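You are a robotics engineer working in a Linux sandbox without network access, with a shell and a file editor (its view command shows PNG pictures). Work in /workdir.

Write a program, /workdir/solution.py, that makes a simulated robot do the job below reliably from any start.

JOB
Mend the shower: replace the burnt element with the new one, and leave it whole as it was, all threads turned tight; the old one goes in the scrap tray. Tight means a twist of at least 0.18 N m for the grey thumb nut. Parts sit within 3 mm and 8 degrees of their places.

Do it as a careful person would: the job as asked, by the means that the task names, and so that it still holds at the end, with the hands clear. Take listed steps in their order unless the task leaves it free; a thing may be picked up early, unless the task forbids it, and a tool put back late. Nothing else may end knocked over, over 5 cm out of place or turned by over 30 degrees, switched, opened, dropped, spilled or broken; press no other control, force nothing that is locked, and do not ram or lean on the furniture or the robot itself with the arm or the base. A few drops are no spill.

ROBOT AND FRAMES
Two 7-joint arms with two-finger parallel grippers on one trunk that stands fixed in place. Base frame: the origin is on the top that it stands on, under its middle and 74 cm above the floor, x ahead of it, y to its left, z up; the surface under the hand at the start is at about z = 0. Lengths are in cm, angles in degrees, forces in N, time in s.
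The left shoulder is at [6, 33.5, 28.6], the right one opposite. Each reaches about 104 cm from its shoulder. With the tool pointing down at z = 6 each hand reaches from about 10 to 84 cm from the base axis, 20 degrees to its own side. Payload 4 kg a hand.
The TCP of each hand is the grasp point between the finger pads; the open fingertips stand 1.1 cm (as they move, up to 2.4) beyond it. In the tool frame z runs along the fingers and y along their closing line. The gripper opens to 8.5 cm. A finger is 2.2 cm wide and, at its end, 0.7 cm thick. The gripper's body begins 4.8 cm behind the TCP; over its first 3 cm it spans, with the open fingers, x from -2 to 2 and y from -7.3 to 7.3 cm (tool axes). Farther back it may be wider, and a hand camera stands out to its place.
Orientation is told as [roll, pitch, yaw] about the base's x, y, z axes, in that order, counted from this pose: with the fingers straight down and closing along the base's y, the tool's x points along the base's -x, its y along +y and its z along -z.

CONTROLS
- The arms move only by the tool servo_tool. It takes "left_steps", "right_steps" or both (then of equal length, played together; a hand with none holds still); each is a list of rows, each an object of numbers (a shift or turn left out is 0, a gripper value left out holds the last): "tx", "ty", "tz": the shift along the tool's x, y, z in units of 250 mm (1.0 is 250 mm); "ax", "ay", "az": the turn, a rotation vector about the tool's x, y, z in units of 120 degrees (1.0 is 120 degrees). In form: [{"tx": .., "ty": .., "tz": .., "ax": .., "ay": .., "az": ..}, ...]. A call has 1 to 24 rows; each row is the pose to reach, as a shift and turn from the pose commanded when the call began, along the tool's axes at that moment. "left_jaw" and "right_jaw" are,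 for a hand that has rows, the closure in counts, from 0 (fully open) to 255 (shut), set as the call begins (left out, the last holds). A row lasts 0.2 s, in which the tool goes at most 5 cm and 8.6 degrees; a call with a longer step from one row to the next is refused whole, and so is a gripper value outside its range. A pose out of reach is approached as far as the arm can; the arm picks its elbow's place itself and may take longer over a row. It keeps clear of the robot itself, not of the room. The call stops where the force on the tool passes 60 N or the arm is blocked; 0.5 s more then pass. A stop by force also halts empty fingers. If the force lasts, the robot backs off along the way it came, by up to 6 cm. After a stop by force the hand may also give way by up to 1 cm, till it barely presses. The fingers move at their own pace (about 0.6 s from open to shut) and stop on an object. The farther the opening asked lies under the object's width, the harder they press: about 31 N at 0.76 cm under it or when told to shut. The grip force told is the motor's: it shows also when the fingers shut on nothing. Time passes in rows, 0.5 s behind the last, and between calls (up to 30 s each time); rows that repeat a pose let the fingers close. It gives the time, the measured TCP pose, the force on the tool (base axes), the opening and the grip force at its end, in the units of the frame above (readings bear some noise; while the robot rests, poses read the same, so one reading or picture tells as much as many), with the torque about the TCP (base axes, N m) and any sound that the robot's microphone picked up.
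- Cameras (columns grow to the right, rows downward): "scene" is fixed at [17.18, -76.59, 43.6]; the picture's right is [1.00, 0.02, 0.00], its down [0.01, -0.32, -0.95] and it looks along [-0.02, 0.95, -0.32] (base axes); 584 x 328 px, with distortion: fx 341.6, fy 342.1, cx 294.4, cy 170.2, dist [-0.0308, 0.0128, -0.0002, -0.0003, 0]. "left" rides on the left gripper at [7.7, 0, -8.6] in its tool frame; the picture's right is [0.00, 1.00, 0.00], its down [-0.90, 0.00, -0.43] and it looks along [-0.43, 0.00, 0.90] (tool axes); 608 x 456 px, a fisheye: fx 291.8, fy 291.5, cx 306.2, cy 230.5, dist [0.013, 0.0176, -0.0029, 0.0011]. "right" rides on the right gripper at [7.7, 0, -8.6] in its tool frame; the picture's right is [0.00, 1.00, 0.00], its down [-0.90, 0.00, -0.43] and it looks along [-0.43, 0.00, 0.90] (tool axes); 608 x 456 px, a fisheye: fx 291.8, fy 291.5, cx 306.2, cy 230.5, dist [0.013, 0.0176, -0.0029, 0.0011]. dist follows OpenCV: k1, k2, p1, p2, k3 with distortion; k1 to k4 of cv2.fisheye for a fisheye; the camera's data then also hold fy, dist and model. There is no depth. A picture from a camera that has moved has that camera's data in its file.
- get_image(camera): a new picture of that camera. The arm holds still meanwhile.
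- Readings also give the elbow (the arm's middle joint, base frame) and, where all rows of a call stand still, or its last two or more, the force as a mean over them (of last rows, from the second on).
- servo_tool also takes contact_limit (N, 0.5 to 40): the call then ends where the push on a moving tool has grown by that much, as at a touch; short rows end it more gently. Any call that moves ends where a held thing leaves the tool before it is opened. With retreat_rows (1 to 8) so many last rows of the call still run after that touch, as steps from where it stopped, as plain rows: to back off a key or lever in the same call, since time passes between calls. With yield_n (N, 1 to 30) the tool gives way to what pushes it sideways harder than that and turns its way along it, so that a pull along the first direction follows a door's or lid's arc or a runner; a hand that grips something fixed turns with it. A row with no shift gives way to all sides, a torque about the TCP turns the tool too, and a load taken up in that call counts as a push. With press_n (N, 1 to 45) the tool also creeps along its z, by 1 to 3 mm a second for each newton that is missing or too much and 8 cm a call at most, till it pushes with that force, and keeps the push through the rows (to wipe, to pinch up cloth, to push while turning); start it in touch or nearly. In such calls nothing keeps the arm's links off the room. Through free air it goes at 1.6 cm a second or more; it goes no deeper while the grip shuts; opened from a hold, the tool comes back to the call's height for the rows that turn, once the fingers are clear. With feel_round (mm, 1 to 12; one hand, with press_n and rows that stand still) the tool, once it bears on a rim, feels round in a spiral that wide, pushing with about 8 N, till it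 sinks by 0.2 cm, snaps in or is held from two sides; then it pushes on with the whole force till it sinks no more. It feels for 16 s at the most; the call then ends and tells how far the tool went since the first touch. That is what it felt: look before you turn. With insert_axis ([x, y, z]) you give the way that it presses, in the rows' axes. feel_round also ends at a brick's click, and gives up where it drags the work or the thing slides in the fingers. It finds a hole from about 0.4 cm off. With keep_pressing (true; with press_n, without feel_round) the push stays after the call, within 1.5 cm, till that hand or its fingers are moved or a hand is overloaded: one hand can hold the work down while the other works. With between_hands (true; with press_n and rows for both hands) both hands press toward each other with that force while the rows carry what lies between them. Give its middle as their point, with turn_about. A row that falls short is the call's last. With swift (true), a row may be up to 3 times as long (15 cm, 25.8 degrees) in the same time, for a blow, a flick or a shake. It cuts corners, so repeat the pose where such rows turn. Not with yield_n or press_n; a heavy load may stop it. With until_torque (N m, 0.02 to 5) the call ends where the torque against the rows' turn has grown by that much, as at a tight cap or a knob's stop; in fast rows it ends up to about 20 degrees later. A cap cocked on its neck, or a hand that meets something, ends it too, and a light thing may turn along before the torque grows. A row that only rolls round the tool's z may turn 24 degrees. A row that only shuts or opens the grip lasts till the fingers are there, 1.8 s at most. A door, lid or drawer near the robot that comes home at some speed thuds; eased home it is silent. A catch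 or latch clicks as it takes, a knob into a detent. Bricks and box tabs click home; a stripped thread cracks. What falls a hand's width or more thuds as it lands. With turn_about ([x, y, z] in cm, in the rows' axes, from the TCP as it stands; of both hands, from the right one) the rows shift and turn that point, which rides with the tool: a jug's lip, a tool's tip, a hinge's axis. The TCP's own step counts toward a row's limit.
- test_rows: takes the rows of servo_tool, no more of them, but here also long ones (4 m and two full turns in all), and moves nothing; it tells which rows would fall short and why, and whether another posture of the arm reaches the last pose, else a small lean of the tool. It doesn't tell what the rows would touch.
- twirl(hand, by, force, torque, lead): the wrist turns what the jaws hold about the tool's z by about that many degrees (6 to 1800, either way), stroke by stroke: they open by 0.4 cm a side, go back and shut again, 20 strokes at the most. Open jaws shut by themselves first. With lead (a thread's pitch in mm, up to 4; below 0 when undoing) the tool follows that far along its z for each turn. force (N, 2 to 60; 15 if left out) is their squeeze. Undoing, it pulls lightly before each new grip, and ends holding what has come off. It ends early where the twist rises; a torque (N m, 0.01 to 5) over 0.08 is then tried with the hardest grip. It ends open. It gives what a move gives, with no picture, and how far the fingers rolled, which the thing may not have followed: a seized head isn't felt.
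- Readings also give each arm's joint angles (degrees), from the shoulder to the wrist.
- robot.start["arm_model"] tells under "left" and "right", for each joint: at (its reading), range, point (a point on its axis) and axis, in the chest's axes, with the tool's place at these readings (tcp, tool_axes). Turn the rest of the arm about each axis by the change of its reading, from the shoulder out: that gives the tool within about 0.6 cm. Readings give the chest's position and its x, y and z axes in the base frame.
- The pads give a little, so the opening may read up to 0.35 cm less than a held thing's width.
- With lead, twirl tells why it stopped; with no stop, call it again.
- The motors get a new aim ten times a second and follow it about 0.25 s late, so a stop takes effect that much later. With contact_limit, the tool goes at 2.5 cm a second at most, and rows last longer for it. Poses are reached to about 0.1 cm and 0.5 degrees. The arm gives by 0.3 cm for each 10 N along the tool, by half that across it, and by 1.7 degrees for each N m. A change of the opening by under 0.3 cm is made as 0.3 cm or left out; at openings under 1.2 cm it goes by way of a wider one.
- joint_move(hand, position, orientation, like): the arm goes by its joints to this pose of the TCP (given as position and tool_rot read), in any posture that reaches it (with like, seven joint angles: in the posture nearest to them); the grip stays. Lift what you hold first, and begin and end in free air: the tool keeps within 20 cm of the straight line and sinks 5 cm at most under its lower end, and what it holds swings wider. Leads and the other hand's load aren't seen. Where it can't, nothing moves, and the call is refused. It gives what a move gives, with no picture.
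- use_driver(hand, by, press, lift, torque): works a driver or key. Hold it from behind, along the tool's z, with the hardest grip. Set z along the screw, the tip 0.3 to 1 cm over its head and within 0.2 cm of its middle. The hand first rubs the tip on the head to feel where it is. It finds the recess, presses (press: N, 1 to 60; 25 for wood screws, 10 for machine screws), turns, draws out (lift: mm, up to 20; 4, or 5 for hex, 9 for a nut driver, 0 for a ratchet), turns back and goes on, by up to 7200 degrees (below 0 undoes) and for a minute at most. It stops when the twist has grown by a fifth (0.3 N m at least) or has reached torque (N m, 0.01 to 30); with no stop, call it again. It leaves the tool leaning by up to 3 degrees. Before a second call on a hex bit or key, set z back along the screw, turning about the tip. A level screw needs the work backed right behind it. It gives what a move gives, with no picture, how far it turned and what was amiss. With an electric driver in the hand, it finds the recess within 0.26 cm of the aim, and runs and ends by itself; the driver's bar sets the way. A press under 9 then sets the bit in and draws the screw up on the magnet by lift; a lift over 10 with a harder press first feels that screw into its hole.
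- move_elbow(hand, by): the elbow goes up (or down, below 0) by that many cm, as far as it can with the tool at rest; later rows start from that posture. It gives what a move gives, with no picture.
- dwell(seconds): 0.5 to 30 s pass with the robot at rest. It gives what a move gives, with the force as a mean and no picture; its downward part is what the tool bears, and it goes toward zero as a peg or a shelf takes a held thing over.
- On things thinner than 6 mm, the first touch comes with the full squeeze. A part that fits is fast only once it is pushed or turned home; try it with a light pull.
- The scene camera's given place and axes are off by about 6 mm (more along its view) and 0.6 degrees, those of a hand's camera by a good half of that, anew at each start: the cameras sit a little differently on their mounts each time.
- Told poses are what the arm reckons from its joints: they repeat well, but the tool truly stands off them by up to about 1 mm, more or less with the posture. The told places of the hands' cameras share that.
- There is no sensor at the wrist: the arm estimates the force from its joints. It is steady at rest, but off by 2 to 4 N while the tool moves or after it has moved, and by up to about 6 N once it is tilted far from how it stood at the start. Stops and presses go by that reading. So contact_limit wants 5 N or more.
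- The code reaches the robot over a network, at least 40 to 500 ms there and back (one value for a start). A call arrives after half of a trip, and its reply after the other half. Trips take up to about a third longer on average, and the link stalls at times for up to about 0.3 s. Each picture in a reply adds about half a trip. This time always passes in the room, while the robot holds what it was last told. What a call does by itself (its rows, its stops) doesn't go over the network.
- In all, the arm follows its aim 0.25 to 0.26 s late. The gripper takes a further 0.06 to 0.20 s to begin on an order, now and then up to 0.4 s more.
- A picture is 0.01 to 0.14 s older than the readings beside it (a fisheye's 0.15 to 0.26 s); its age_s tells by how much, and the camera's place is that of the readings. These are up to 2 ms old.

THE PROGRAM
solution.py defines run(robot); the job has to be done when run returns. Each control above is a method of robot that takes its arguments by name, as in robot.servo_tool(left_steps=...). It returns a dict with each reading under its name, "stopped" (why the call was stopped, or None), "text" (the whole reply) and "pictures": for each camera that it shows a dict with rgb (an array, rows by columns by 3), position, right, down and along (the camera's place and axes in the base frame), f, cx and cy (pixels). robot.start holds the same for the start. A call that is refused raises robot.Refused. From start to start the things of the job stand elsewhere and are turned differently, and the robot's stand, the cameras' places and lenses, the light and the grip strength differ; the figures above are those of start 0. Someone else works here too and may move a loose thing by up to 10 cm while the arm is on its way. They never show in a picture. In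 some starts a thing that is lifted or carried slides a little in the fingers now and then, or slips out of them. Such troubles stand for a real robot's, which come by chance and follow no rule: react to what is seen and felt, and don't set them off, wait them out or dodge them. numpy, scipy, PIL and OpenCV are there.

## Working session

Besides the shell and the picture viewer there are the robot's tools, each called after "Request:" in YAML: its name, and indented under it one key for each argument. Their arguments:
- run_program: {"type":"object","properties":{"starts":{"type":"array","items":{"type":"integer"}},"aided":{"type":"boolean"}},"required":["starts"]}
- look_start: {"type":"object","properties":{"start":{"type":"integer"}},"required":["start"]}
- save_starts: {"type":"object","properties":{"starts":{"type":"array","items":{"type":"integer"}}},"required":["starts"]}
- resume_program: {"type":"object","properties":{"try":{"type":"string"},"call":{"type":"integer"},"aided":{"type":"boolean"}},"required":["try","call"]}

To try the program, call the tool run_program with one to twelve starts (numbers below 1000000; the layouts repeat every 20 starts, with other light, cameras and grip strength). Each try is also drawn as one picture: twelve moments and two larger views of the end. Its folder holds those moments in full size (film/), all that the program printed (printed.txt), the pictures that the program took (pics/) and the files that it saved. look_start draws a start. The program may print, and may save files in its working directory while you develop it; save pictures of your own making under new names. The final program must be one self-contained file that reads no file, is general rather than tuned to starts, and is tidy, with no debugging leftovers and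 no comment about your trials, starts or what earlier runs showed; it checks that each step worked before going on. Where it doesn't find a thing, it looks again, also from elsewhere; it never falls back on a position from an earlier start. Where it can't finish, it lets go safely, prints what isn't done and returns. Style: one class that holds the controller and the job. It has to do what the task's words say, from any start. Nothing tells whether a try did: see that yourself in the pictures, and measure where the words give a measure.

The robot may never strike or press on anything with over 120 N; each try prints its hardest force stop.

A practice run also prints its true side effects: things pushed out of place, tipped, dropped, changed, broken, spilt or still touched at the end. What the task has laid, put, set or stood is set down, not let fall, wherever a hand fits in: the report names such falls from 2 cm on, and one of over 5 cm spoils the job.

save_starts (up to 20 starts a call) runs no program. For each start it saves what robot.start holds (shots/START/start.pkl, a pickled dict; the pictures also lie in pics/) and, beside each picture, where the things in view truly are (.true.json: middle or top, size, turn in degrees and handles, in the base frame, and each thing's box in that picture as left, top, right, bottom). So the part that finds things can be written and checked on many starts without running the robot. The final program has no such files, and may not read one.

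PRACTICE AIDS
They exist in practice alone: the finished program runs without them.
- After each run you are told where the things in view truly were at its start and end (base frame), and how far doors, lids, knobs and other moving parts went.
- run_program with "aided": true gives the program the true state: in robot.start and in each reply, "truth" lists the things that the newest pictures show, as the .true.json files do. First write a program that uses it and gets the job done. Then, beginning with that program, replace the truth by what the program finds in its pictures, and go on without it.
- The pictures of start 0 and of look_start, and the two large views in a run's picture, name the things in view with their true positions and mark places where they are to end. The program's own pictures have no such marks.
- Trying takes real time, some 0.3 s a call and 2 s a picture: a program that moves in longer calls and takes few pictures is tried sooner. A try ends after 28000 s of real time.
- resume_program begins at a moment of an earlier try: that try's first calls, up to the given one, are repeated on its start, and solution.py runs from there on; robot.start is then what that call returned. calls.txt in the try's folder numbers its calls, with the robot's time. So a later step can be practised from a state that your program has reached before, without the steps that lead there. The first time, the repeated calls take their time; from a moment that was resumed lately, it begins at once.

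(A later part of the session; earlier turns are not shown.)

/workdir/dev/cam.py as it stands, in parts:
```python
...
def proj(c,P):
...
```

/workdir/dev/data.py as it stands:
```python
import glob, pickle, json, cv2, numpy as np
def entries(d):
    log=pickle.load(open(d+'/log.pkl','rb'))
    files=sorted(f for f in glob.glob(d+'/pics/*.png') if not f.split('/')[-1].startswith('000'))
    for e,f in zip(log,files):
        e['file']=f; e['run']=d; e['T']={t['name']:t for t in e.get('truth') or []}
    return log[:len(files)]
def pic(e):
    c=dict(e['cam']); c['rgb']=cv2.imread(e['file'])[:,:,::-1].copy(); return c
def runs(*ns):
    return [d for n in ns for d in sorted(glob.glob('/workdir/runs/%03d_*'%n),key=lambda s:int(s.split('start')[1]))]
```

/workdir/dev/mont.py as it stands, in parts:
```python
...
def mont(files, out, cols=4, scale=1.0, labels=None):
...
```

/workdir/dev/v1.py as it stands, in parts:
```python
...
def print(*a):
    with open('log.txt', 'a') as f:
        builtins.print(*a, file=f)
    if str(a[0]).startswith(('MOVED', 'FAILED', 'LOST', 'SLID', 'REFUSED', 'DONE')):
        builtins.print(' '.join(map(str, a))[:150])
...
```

View /workdir/pics/m1.png

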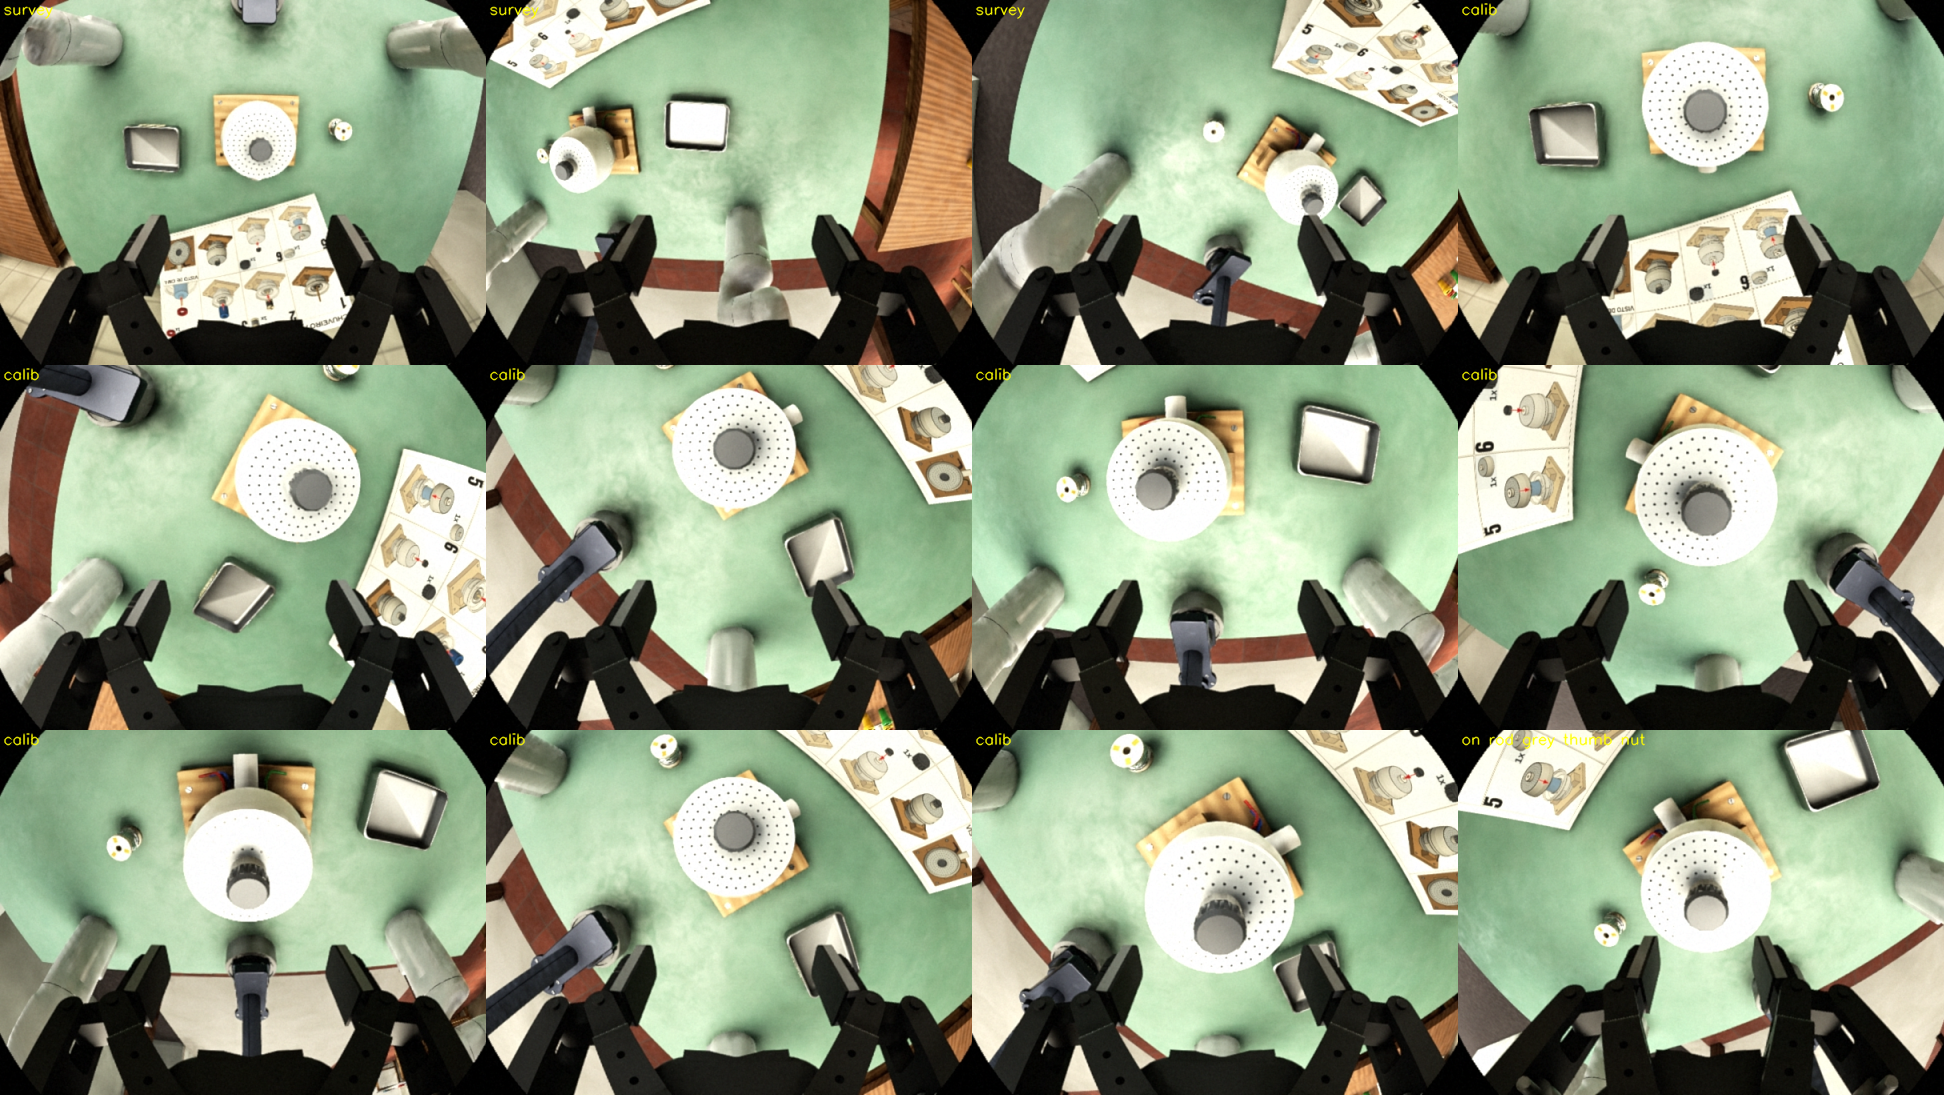

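View /workdir/pics/m2.png

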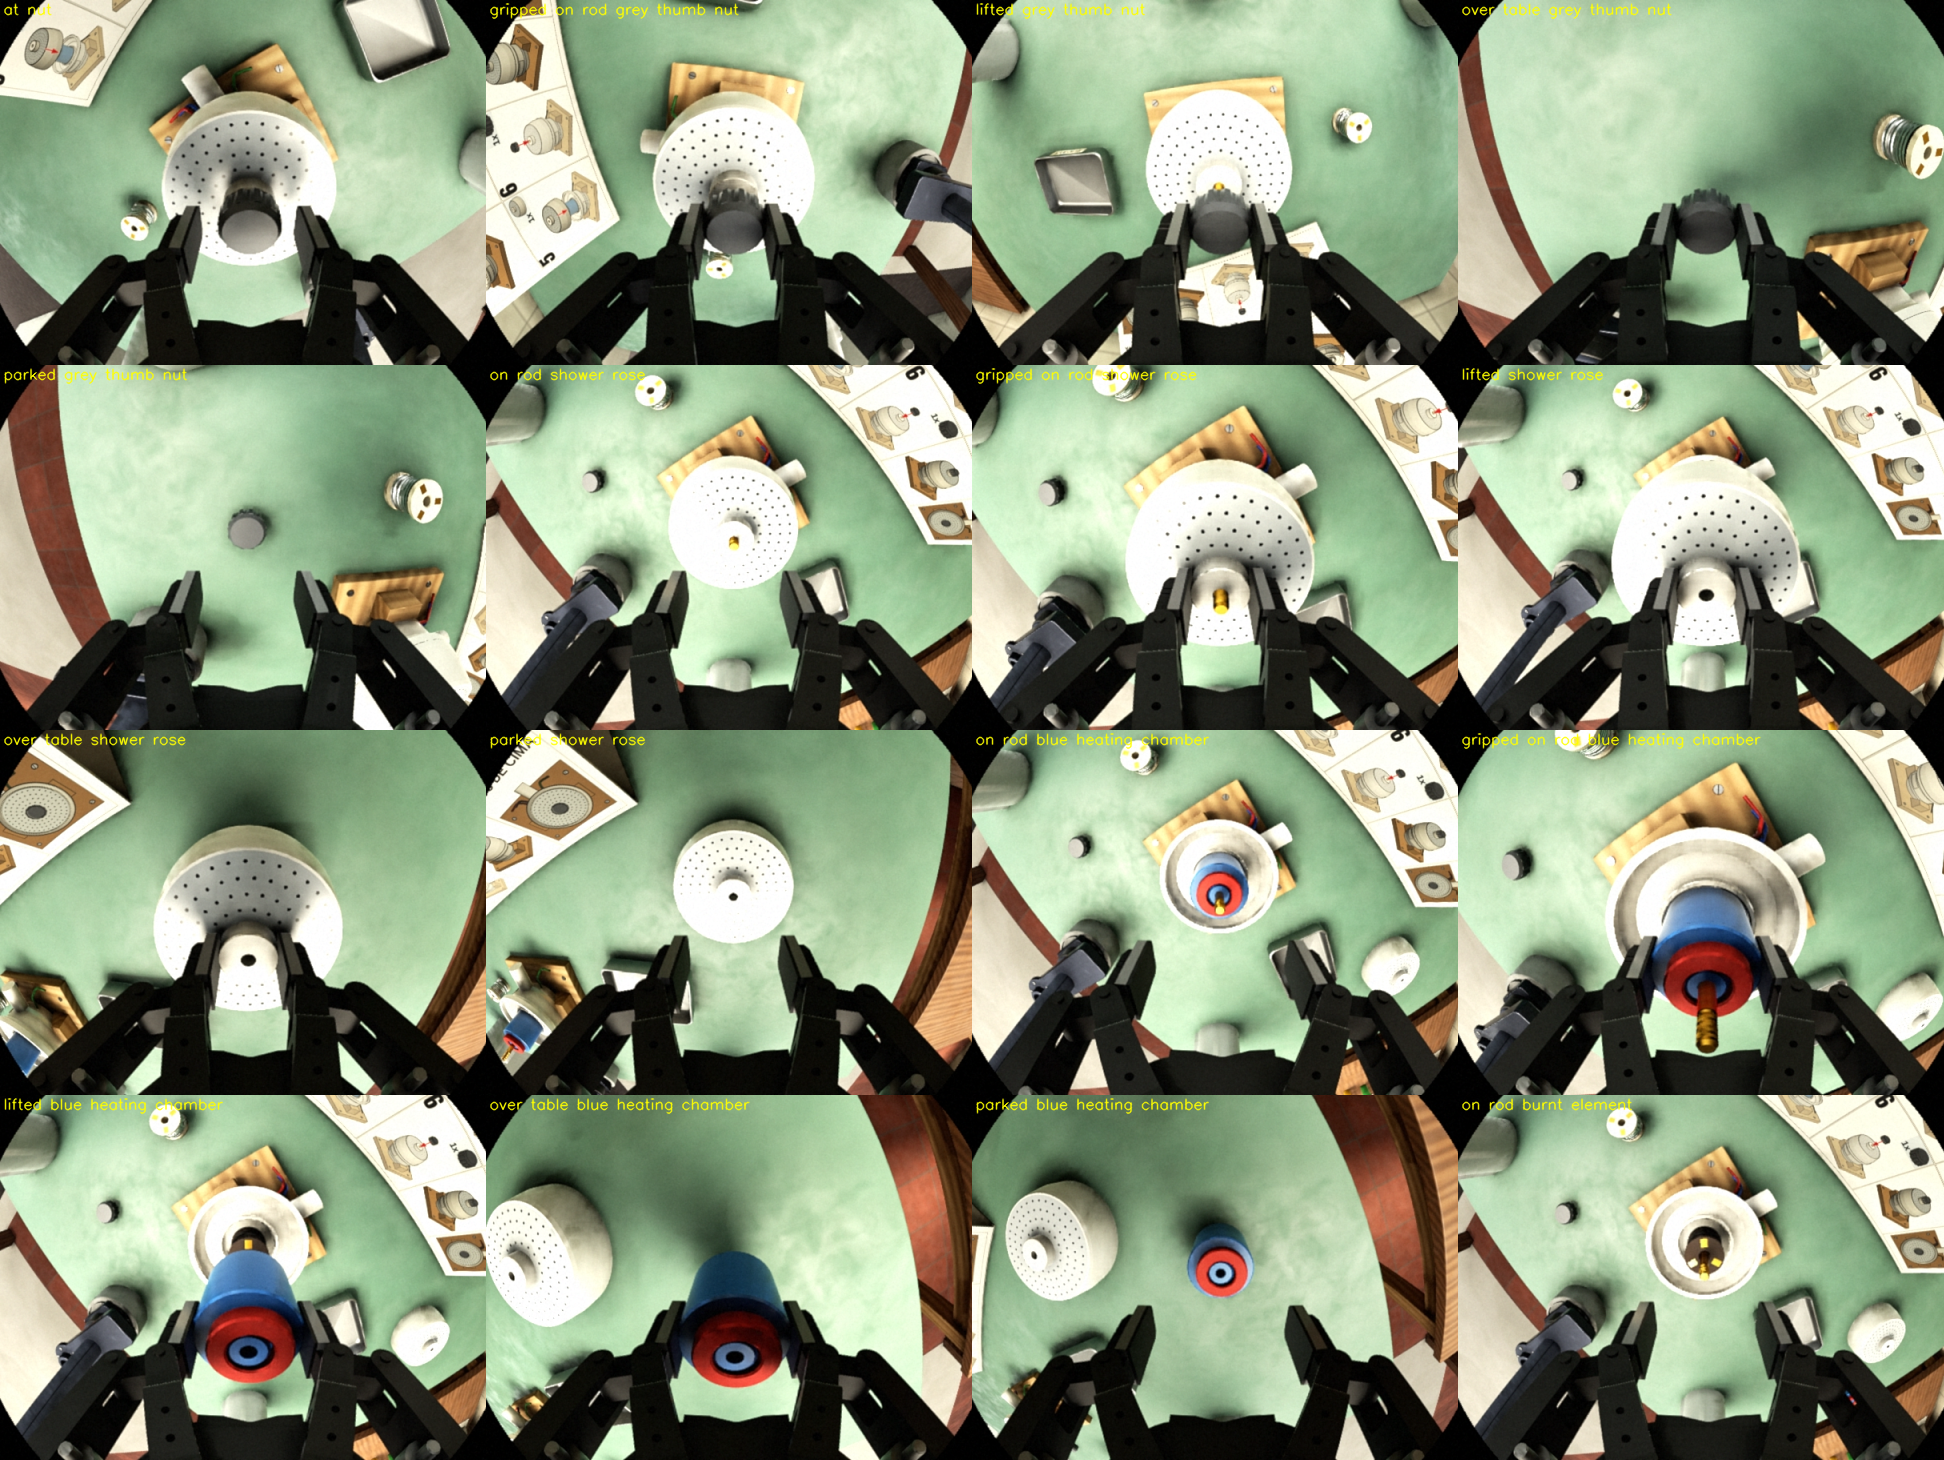

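View /workdir/pics/m3.png

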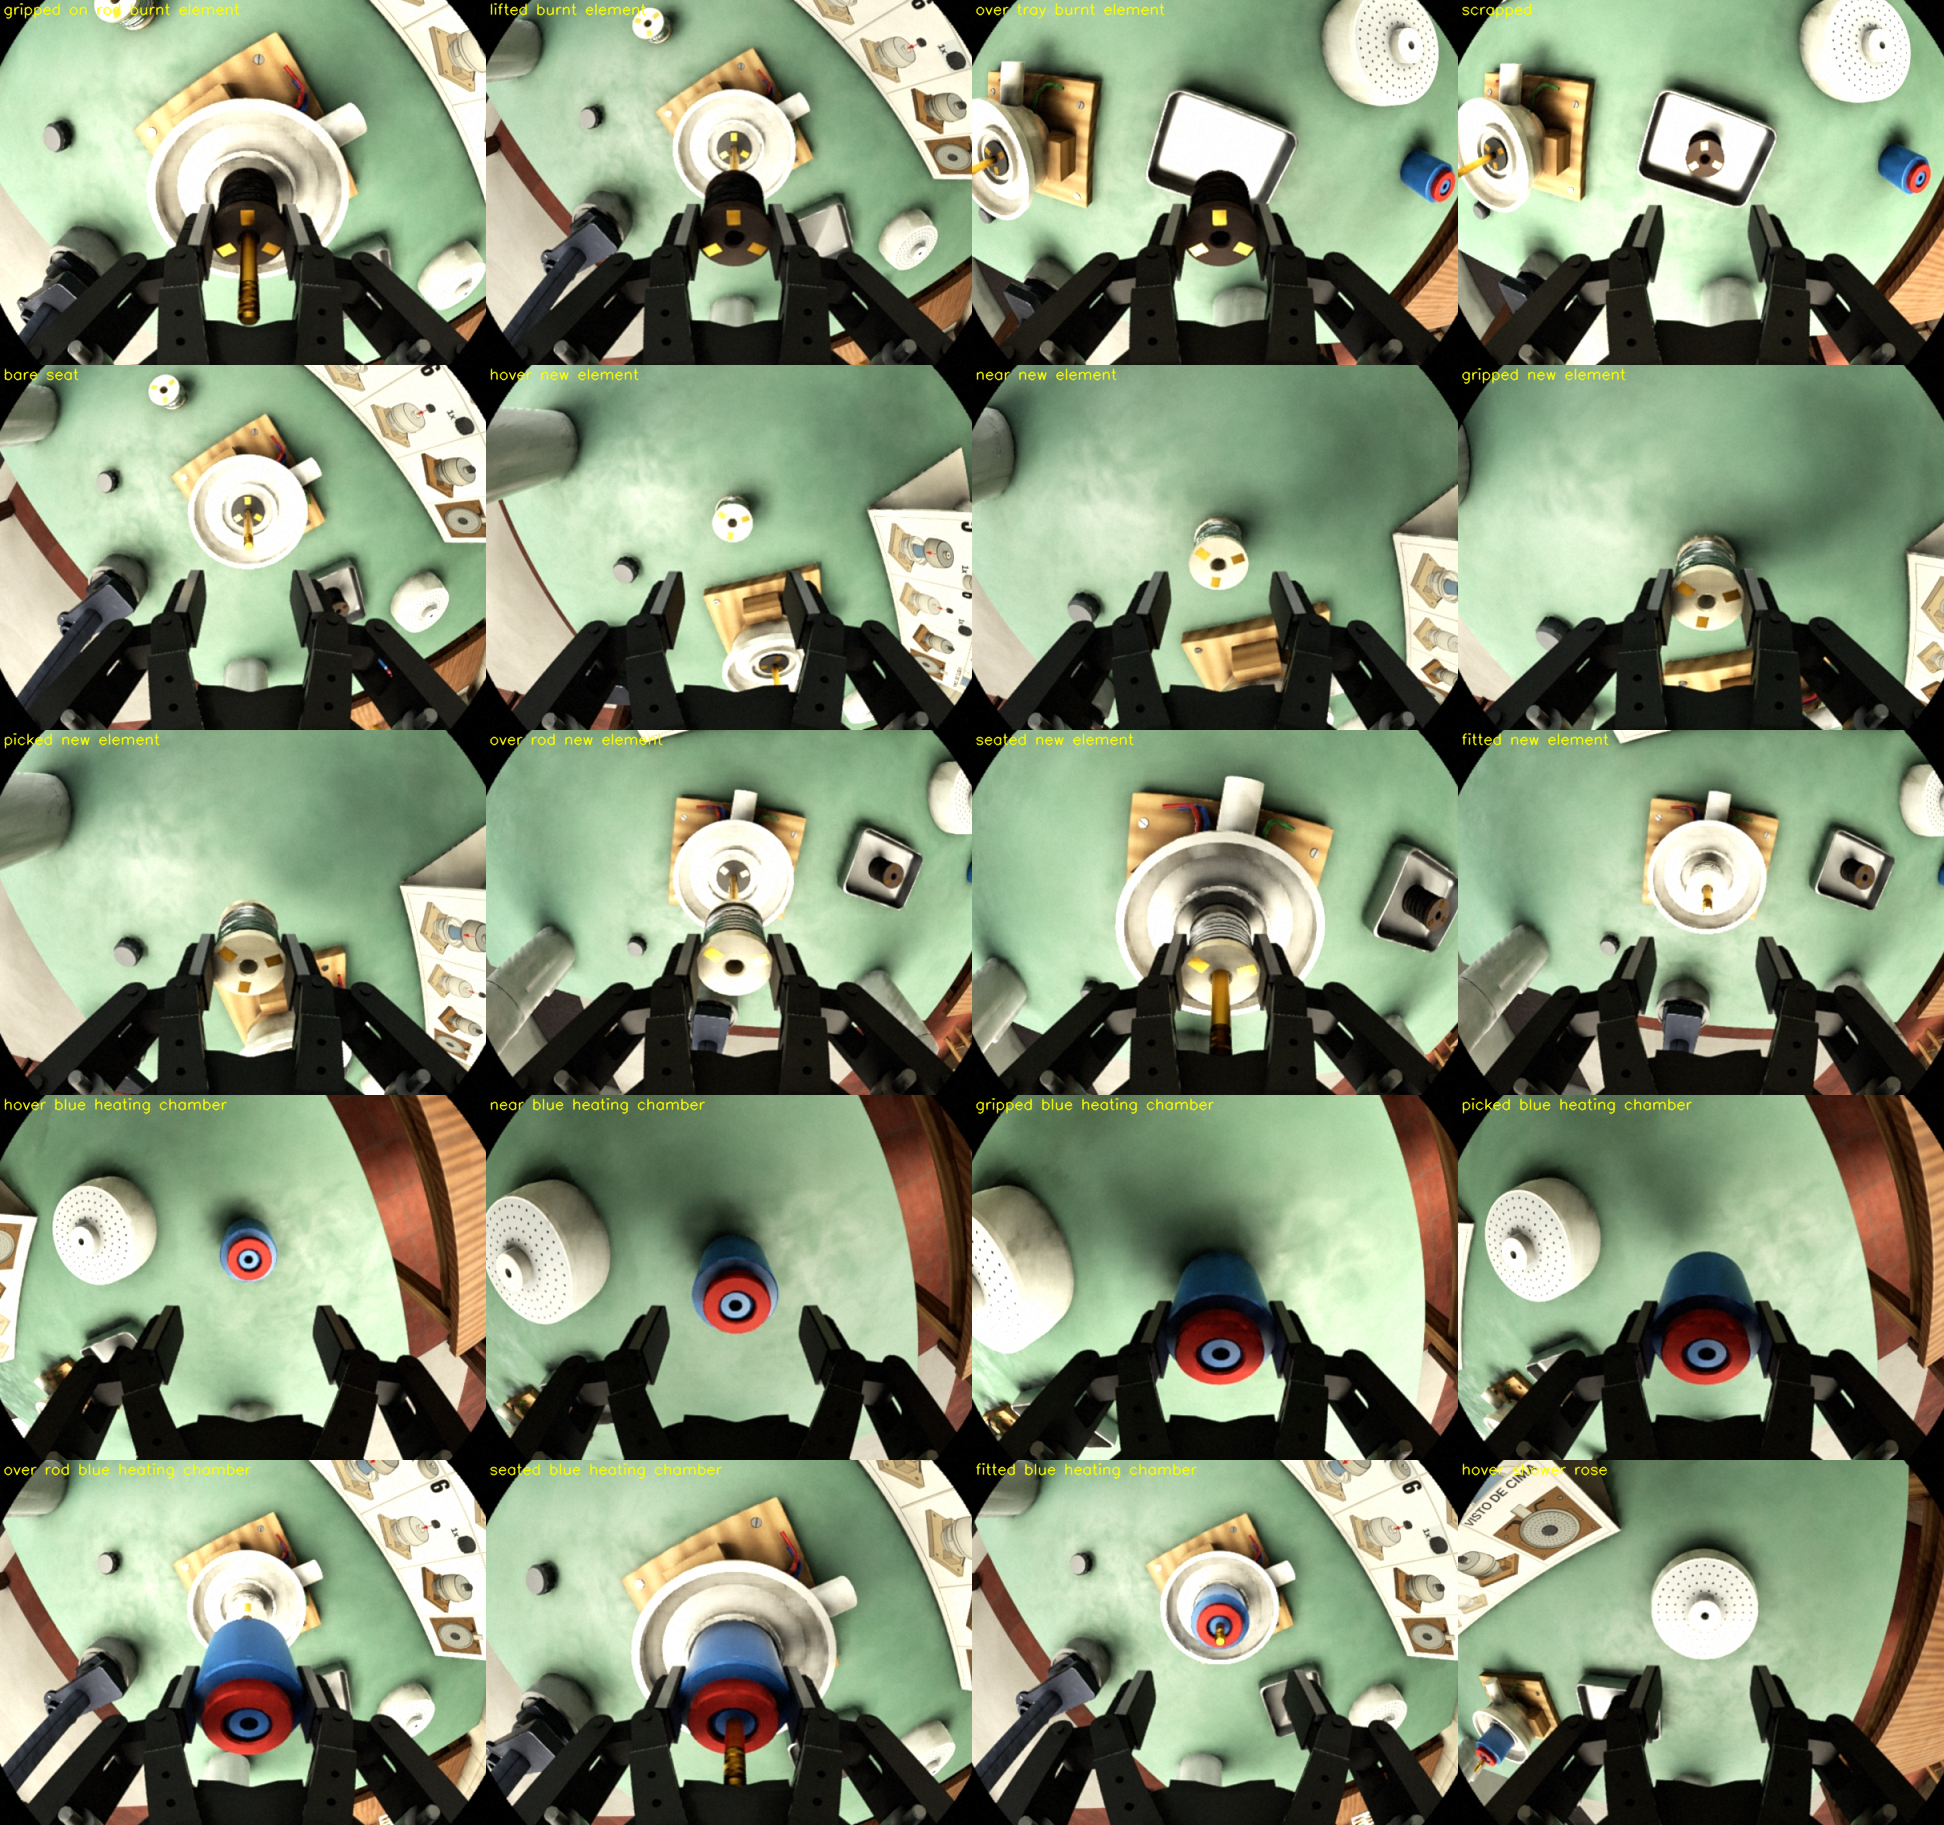

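View /workdir/pics/m4.png

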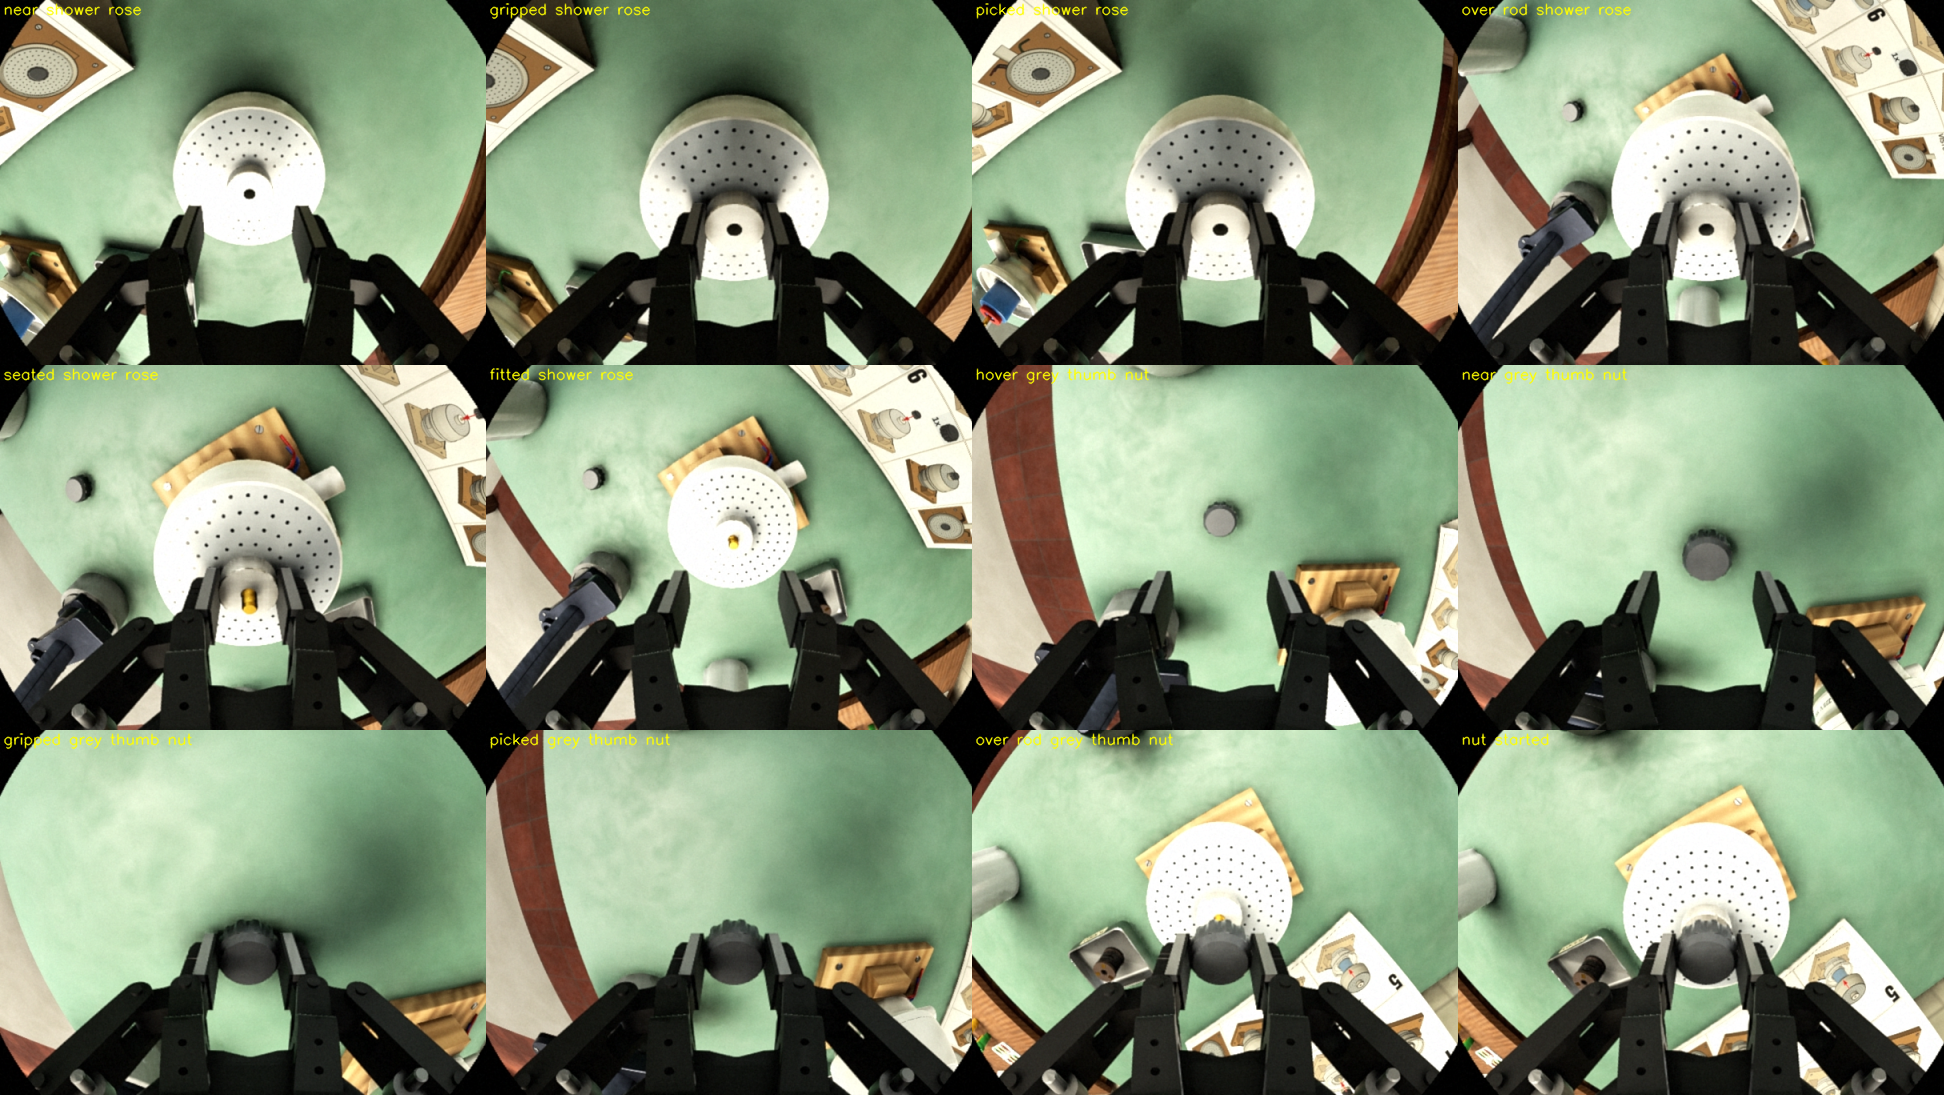

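```bash
cd /workdir && cat > /tmp/a.py <<'E'
import sys; sys.path.insert(0,'dev')
from data import *; from mont import mont
F=[];L=[]
for d in runs(15,16):
    E=entries(d); F.append(E[0]['file']); L.append(d.split('/')[-1])
mont(F,'pics/m1.png',6,0.53,L)
E
python /tmp/a.py
```

```text
(no output)
```

View /workdir/pics/m1.png

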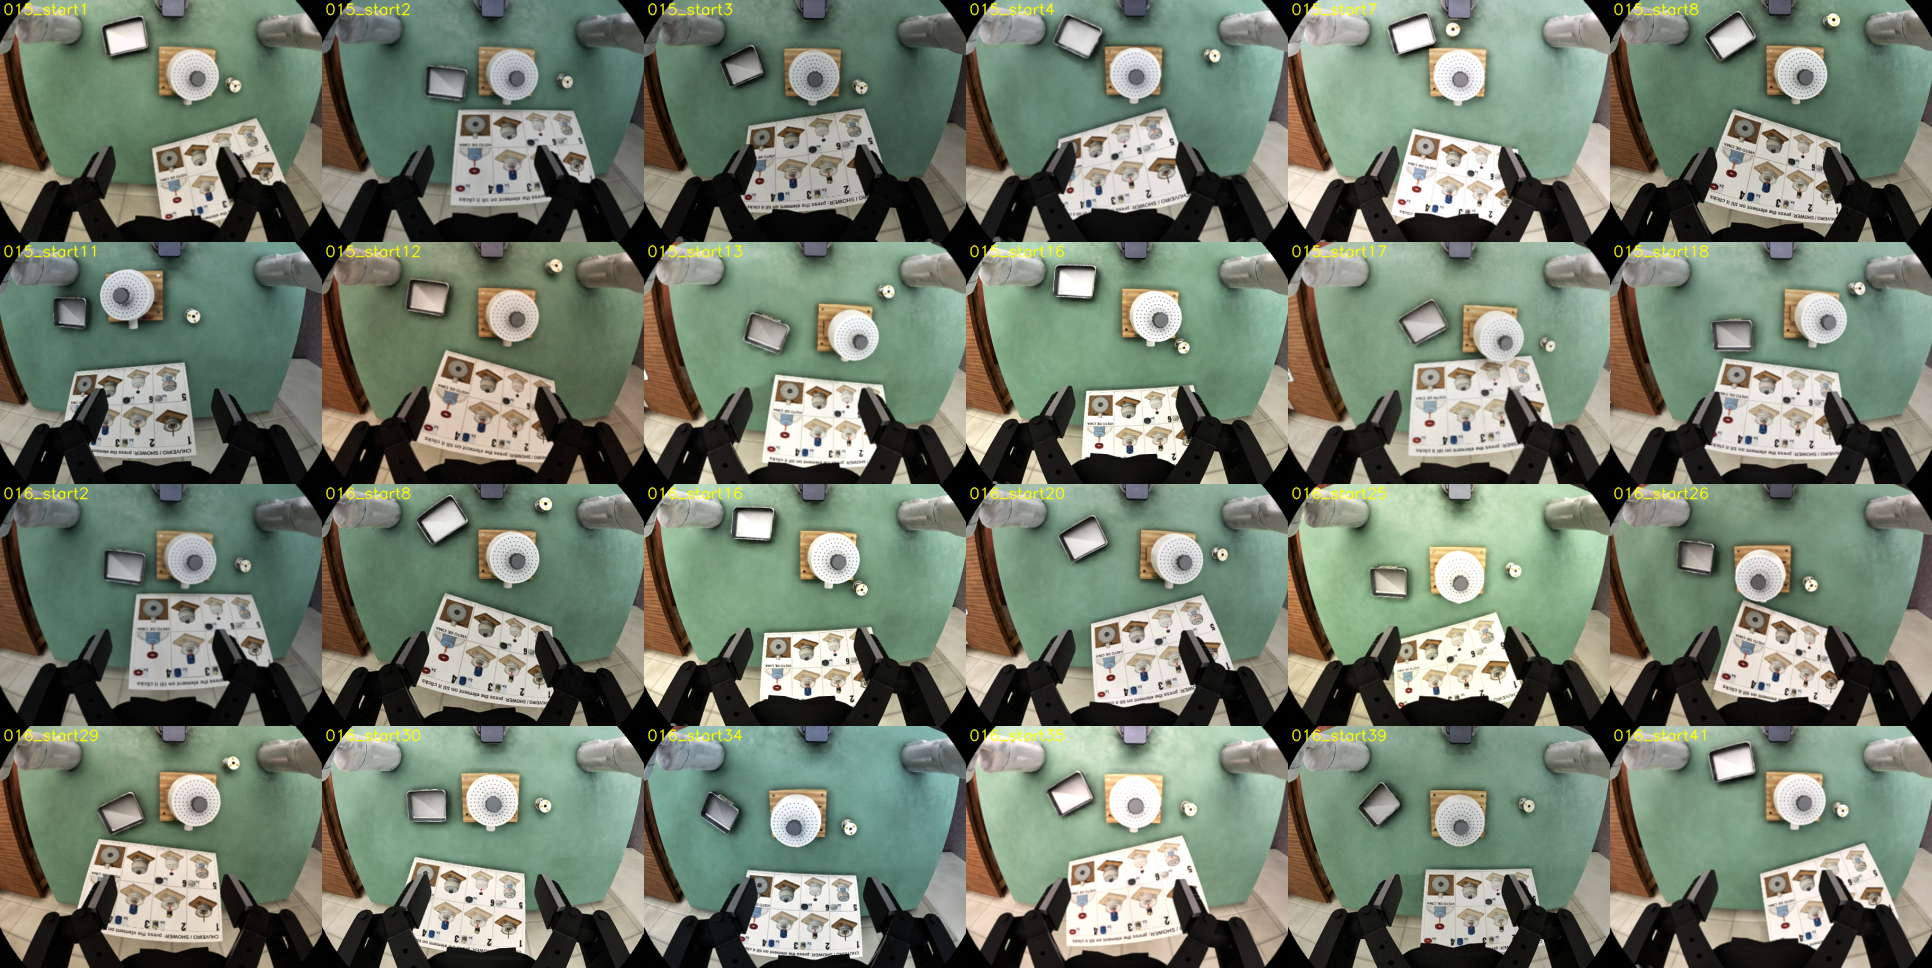

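```bash
cd /workdir && cat > /tmp/a.py <<'E'
import sys; sys.path.insert(0,'dev')
from data import *; from cam import *
def samp(c,P):
    uv=proj(c,np.array(P,float)).astype(np.float32).reshape(1,-1,2)
    return cv2.remap(c['rgb'],uv[...,0],uv[...,1],cv2.INTER_LINEAR)[0].astype(float)
def ring(xy,r,z,n=24):
    a=np.arange(n)*2*np.pi/n; return np.stack([xy[0]+r*np.cos(a),xy[1]+r*np.sin(a),np.full(n,z)],1)
def lc(x): x=np.median(x,0)+4; return np.array([np.log(x[0]/x[1]),np.log(x[2]/x[1]),x[1]/100])
for d in runs(15,16):
    E=entries(d); e=E[0]; c=pic(e); T=e['T']; xy=T['shower rose']['centre']
    X,Y=np.meshgrid(np.arange(5,45,1.),np.arange(-45,45,1.)); t=lc(samp(c,np.stack([X.ravel(),Y.ravel(),0*X.ravel()],1)))
    w=lc(samp(c,ring(xy,5,14.2))); n=lc(samp(c,ring(xy,0.8,17.5))); el=lc(samp(c,ring(T['new element']['centre'],0.9,4.4))); wd=lc(samp(c,[[xy[0]-6.5,xy[1]+k,1.5] for k in (-7,-6,-5,5,6,7)]))
    print(d.split('/')[-1].ljust(12),'table',t.round(2),'rose',w.round(2),'t-w',(t-w).round(2)[:2],'nut-w',(n-w).round(2)[:2],n[2].round(2),'el-w',(el-w).round(2)[:2],'wood-w',(wd-w).round(2)[:2])
E
python /tmp/a.py
```

```text
015_start1   table [-0.24 -0.23  1.35] rose [ 0.02 -0.02  2.24] t-w [-0.26 -0.21] nut-w [-0.02  0.02] 1.11 el-w [ 0.04 -0.1 ] wood-w [ 0.18 -0.39]
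015_start2   table [-0.3  -0.14  1.16] rose [-0.03  0.02  1.97] t-w [-0.27 -0.15] nut-w [-0.02  0.08] 0.97 el-w [ 0.07 -0.15] wood-w [ 0.19 -0.34]
015_start3   table [-0.27 -0.18  1.07] rose [-0.02  0.    1.86] t-w [-0.25 -0.19] nut-w [-0.02  0.03] 0.81 el-w [ 0.04 -0.1 ] wood-w [ 0.15 -0.32]
015_start4   table [-0.28 -0.14  1.41] rose [-0.    0.01  2.28] t-w [-0.27 -0.16] nut-w [-0.03  0.06] 1.06 el-w [ 0.04 -0.11] wood-w [ 0.23 -0.41]
015_start7   table [-0.18 -0.14  1.8 ] rose [0.01 0.01 2.54] t-w [-0.19 -0.15] nut-w [0.02 0.04] 1.45 el-w [-0.   -0.11] wood-w [ 0.15 -0.3 ]
015_start8   table [-0.26 -0.19  1.24] rose [-0.01  0.    2.21] t-w [-0.24 -0.19] nut-w [0.01 0.02] 1.0 el-w [ 0.02 -0.12] wood-w [ 0.25 -0.42]
015_start11  table [-0.31 -0.12  1.17] rose [-0.03  0.01  2.15] t-w [-0.28 -0.13] nut-w [-0.02  0.07] 1.0 el-w [ 0.04 -0.07] wood-w [ 0.01 -0.03]
015_start12  table [-0.14 -0.26  1.18] rose [ 0.06 -0.05  2.15] t-w [-0.19 -0.21] nut-w [0.03 0.02] 0.95 el-w [ 0.04 -0.1 ] wood-w [ 0.23 -0.36]
015_start13  table [-0.23 -0.2   1.58] rose [-0.01 -0.02  2.47] t-w [-0.22 -0.18] nut-w [0.01 0.03] 1.2 el-w [ 0.02 -0.05] wood-w [ 0.21 -0.4 ]
015_start16  table [-0.25 -0.21  1.6 ] rose [-0.   -0.    2.59] t-w [-0.24 -0.2 ] nut-w [-0.01  0.02] 1.25 el-w [ 0.02 -0.13] wood-w [ 0.2  -0.41]
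015_start17  table [-0.18 -0.17  1.62] rose [ 0.01 -0.    2.28] t-w [-0.19 -0.16] nut-w [-0.01  0.01] 1.28 el-w [ 0.01 -0.08] wood-w [ 0.14 -0.35]
015_start18  table [-0.22 -0.15  1.5 ] rose [0.   0.01 2.28] t-w [-0.22 -0.16] nut-w [-0.    0.04] 1.28 el-w [ 0.02 -0.05] wood-w [ 0.17 -0.32]
016_start2   table [-0.3  -0.14  1.16] rose [-0.03  0.02  1.96] t-w [-0.27 -0.16] nut-w [-0.03  0.08] 0.98 el-w [ 0.05 -0.12] wood-w [ 0.19 -0.34]
016_start8   table [-0.26 -0.2   1.24] rose [-0.01  0.    2.22] t-w [-0.24 -0.2 ] nut-w [0.   0.02] 1.01 el-w [ 0.02 -0.13] wood-w [ 0.25 -0.42]
016_start16  table [-0.25 -0.21  1.6 ] rose [-0.   -0.    2.58] t-w [-0.24 -0.21] nut-w [-0.01  0.01] 1.26 el-w [ 0.02 -0.13] wood-w [ 0.19 -0.39]
016_start20  table [-0.23 -0.17  1.51] rose [0.   0.   2.32] t-w [-0.23 -0.18] nut-w [-0.    0.04] 1.18 el-w [ 0.03 -0.12] wood-w [ 0.17 -0.31]
016_start25  table [-0.21 -0.24  1.86] rose [ 0.   -0.01  2.59] t-w [-0.21 -0.23] nut-w [ 0.01 -0.04] 1.43 el-w [ 0.   -0.04] wood-w [ 0.11 -0.36]
016_start26  table [-0.22 -0.19  1.41] rose [ 0.02 -0.    2.28] t-w [-0.24 -0.18] nut-w [0.01 0.02] 0.97 el-w [ 0.01 -0.12] wood-w [ 0.27 -0.43]
016_start29  table [-0.19 -0.23  1.31] rose [ 0.03 -0.03  2.23] t-w [-0.22 -0.2 ] nut-w [0.02 0.02] 1.04 el-w [ 0.03 -0.18] wood-w [ 0.21 -0.39]
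016_start30  table [-0.24 -0.16  1.64] rose [ 0.01 -0.01  2.4 ] t-w [-0.25 -0.14] nut-w [-0.04  0.04] 1.31 el-w [-0.   -0.04] wood-w [ 0.16 -0.32]
016_start34  table [-0.33 -0.09  1.48] rose [-0.02  0.03  2.44] t-w [-0.31 -0.12] nut-w [-0.07  0.1 ] 1.03 el-w [ 0.02 -0.06] wood-w [ 0.21 -0.34]
016_start35  table [-0.17 -0.16  1.82] rose [ 0.   -0.    2.59] t-w [-0.17 -0.15] nut-w [0.05 0.03] 1.56 el-w [ 0.   -0.06] wood-w [ 0.1  -0.28]
016_start39  table [-0.23 -0.17  1.44] rose [-0.01 -0.01  2.08] t-w [-0.22 -0.16] nut-w [-0.02  0.02] 1.06 el-w [ 0.02 -0.08] wood-w [ 0.18 -0.36]
016_start41  table [-0.21 -0.16  1.55] rose [0.01 0.   2.41] t-w [-0.22 -0.16] nut-w [-0.01  0.05] 1.23 el-w [-0.   -0.09] wood-w [ 0.19 -0.36]
```

```bash
cd /workdir && cat > /tmp/a.py <<'E'
import sys; sys.path.insert(0,'dev')
from data import *; from cam import *; from mont import mont
def chroma(rgb):
    l=np.log(cv2.GaussianBlur(rgb.astype(np.float32),(0,0),0.8)+8)
    return np.stack([l[...,0]-l[...,1],l[...,2]-l[...,1]],-1)
ims=[];L=[]
for d in ['016_start25','016_start35','015_start17','015_start12','016_start34']:
    E=entries('/workdir/runs/'+d)
    ch=chroma(pic(E[0])['rgb']); t=np.median(ch[ch.max(-1)<-0.05],0); print(t)
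    for tag in ['survey','hover new element','near new element','near grey thumb nut','gripped grey thumb nut']:
        e=[e for e in E if e['tag']==tag]
        if not e: ims.append(np.zeros((456,608,3),np.uint8)); L.append(''); continue
        e=e[-1]
        ch=chroma(pic(e)['rgb'])-t+t.mean()
        g=ch.max(-1)/t.mean()
        ims.append(cv2.applyColorMap(np.clip(g*170,0,255).astype(np.uint8),cv2.COLORMAP_JET)); L.append(d+tag)
mont(ims,'pics/m1.png',5,0.64,L)
E
python /tmp/a.py
```

```text
[-0.198 -0.224]
[-0.168 -0.151]
[-0.184 -0.158]
[-0.152 -0.245]
[-0.323 -0.088]
```

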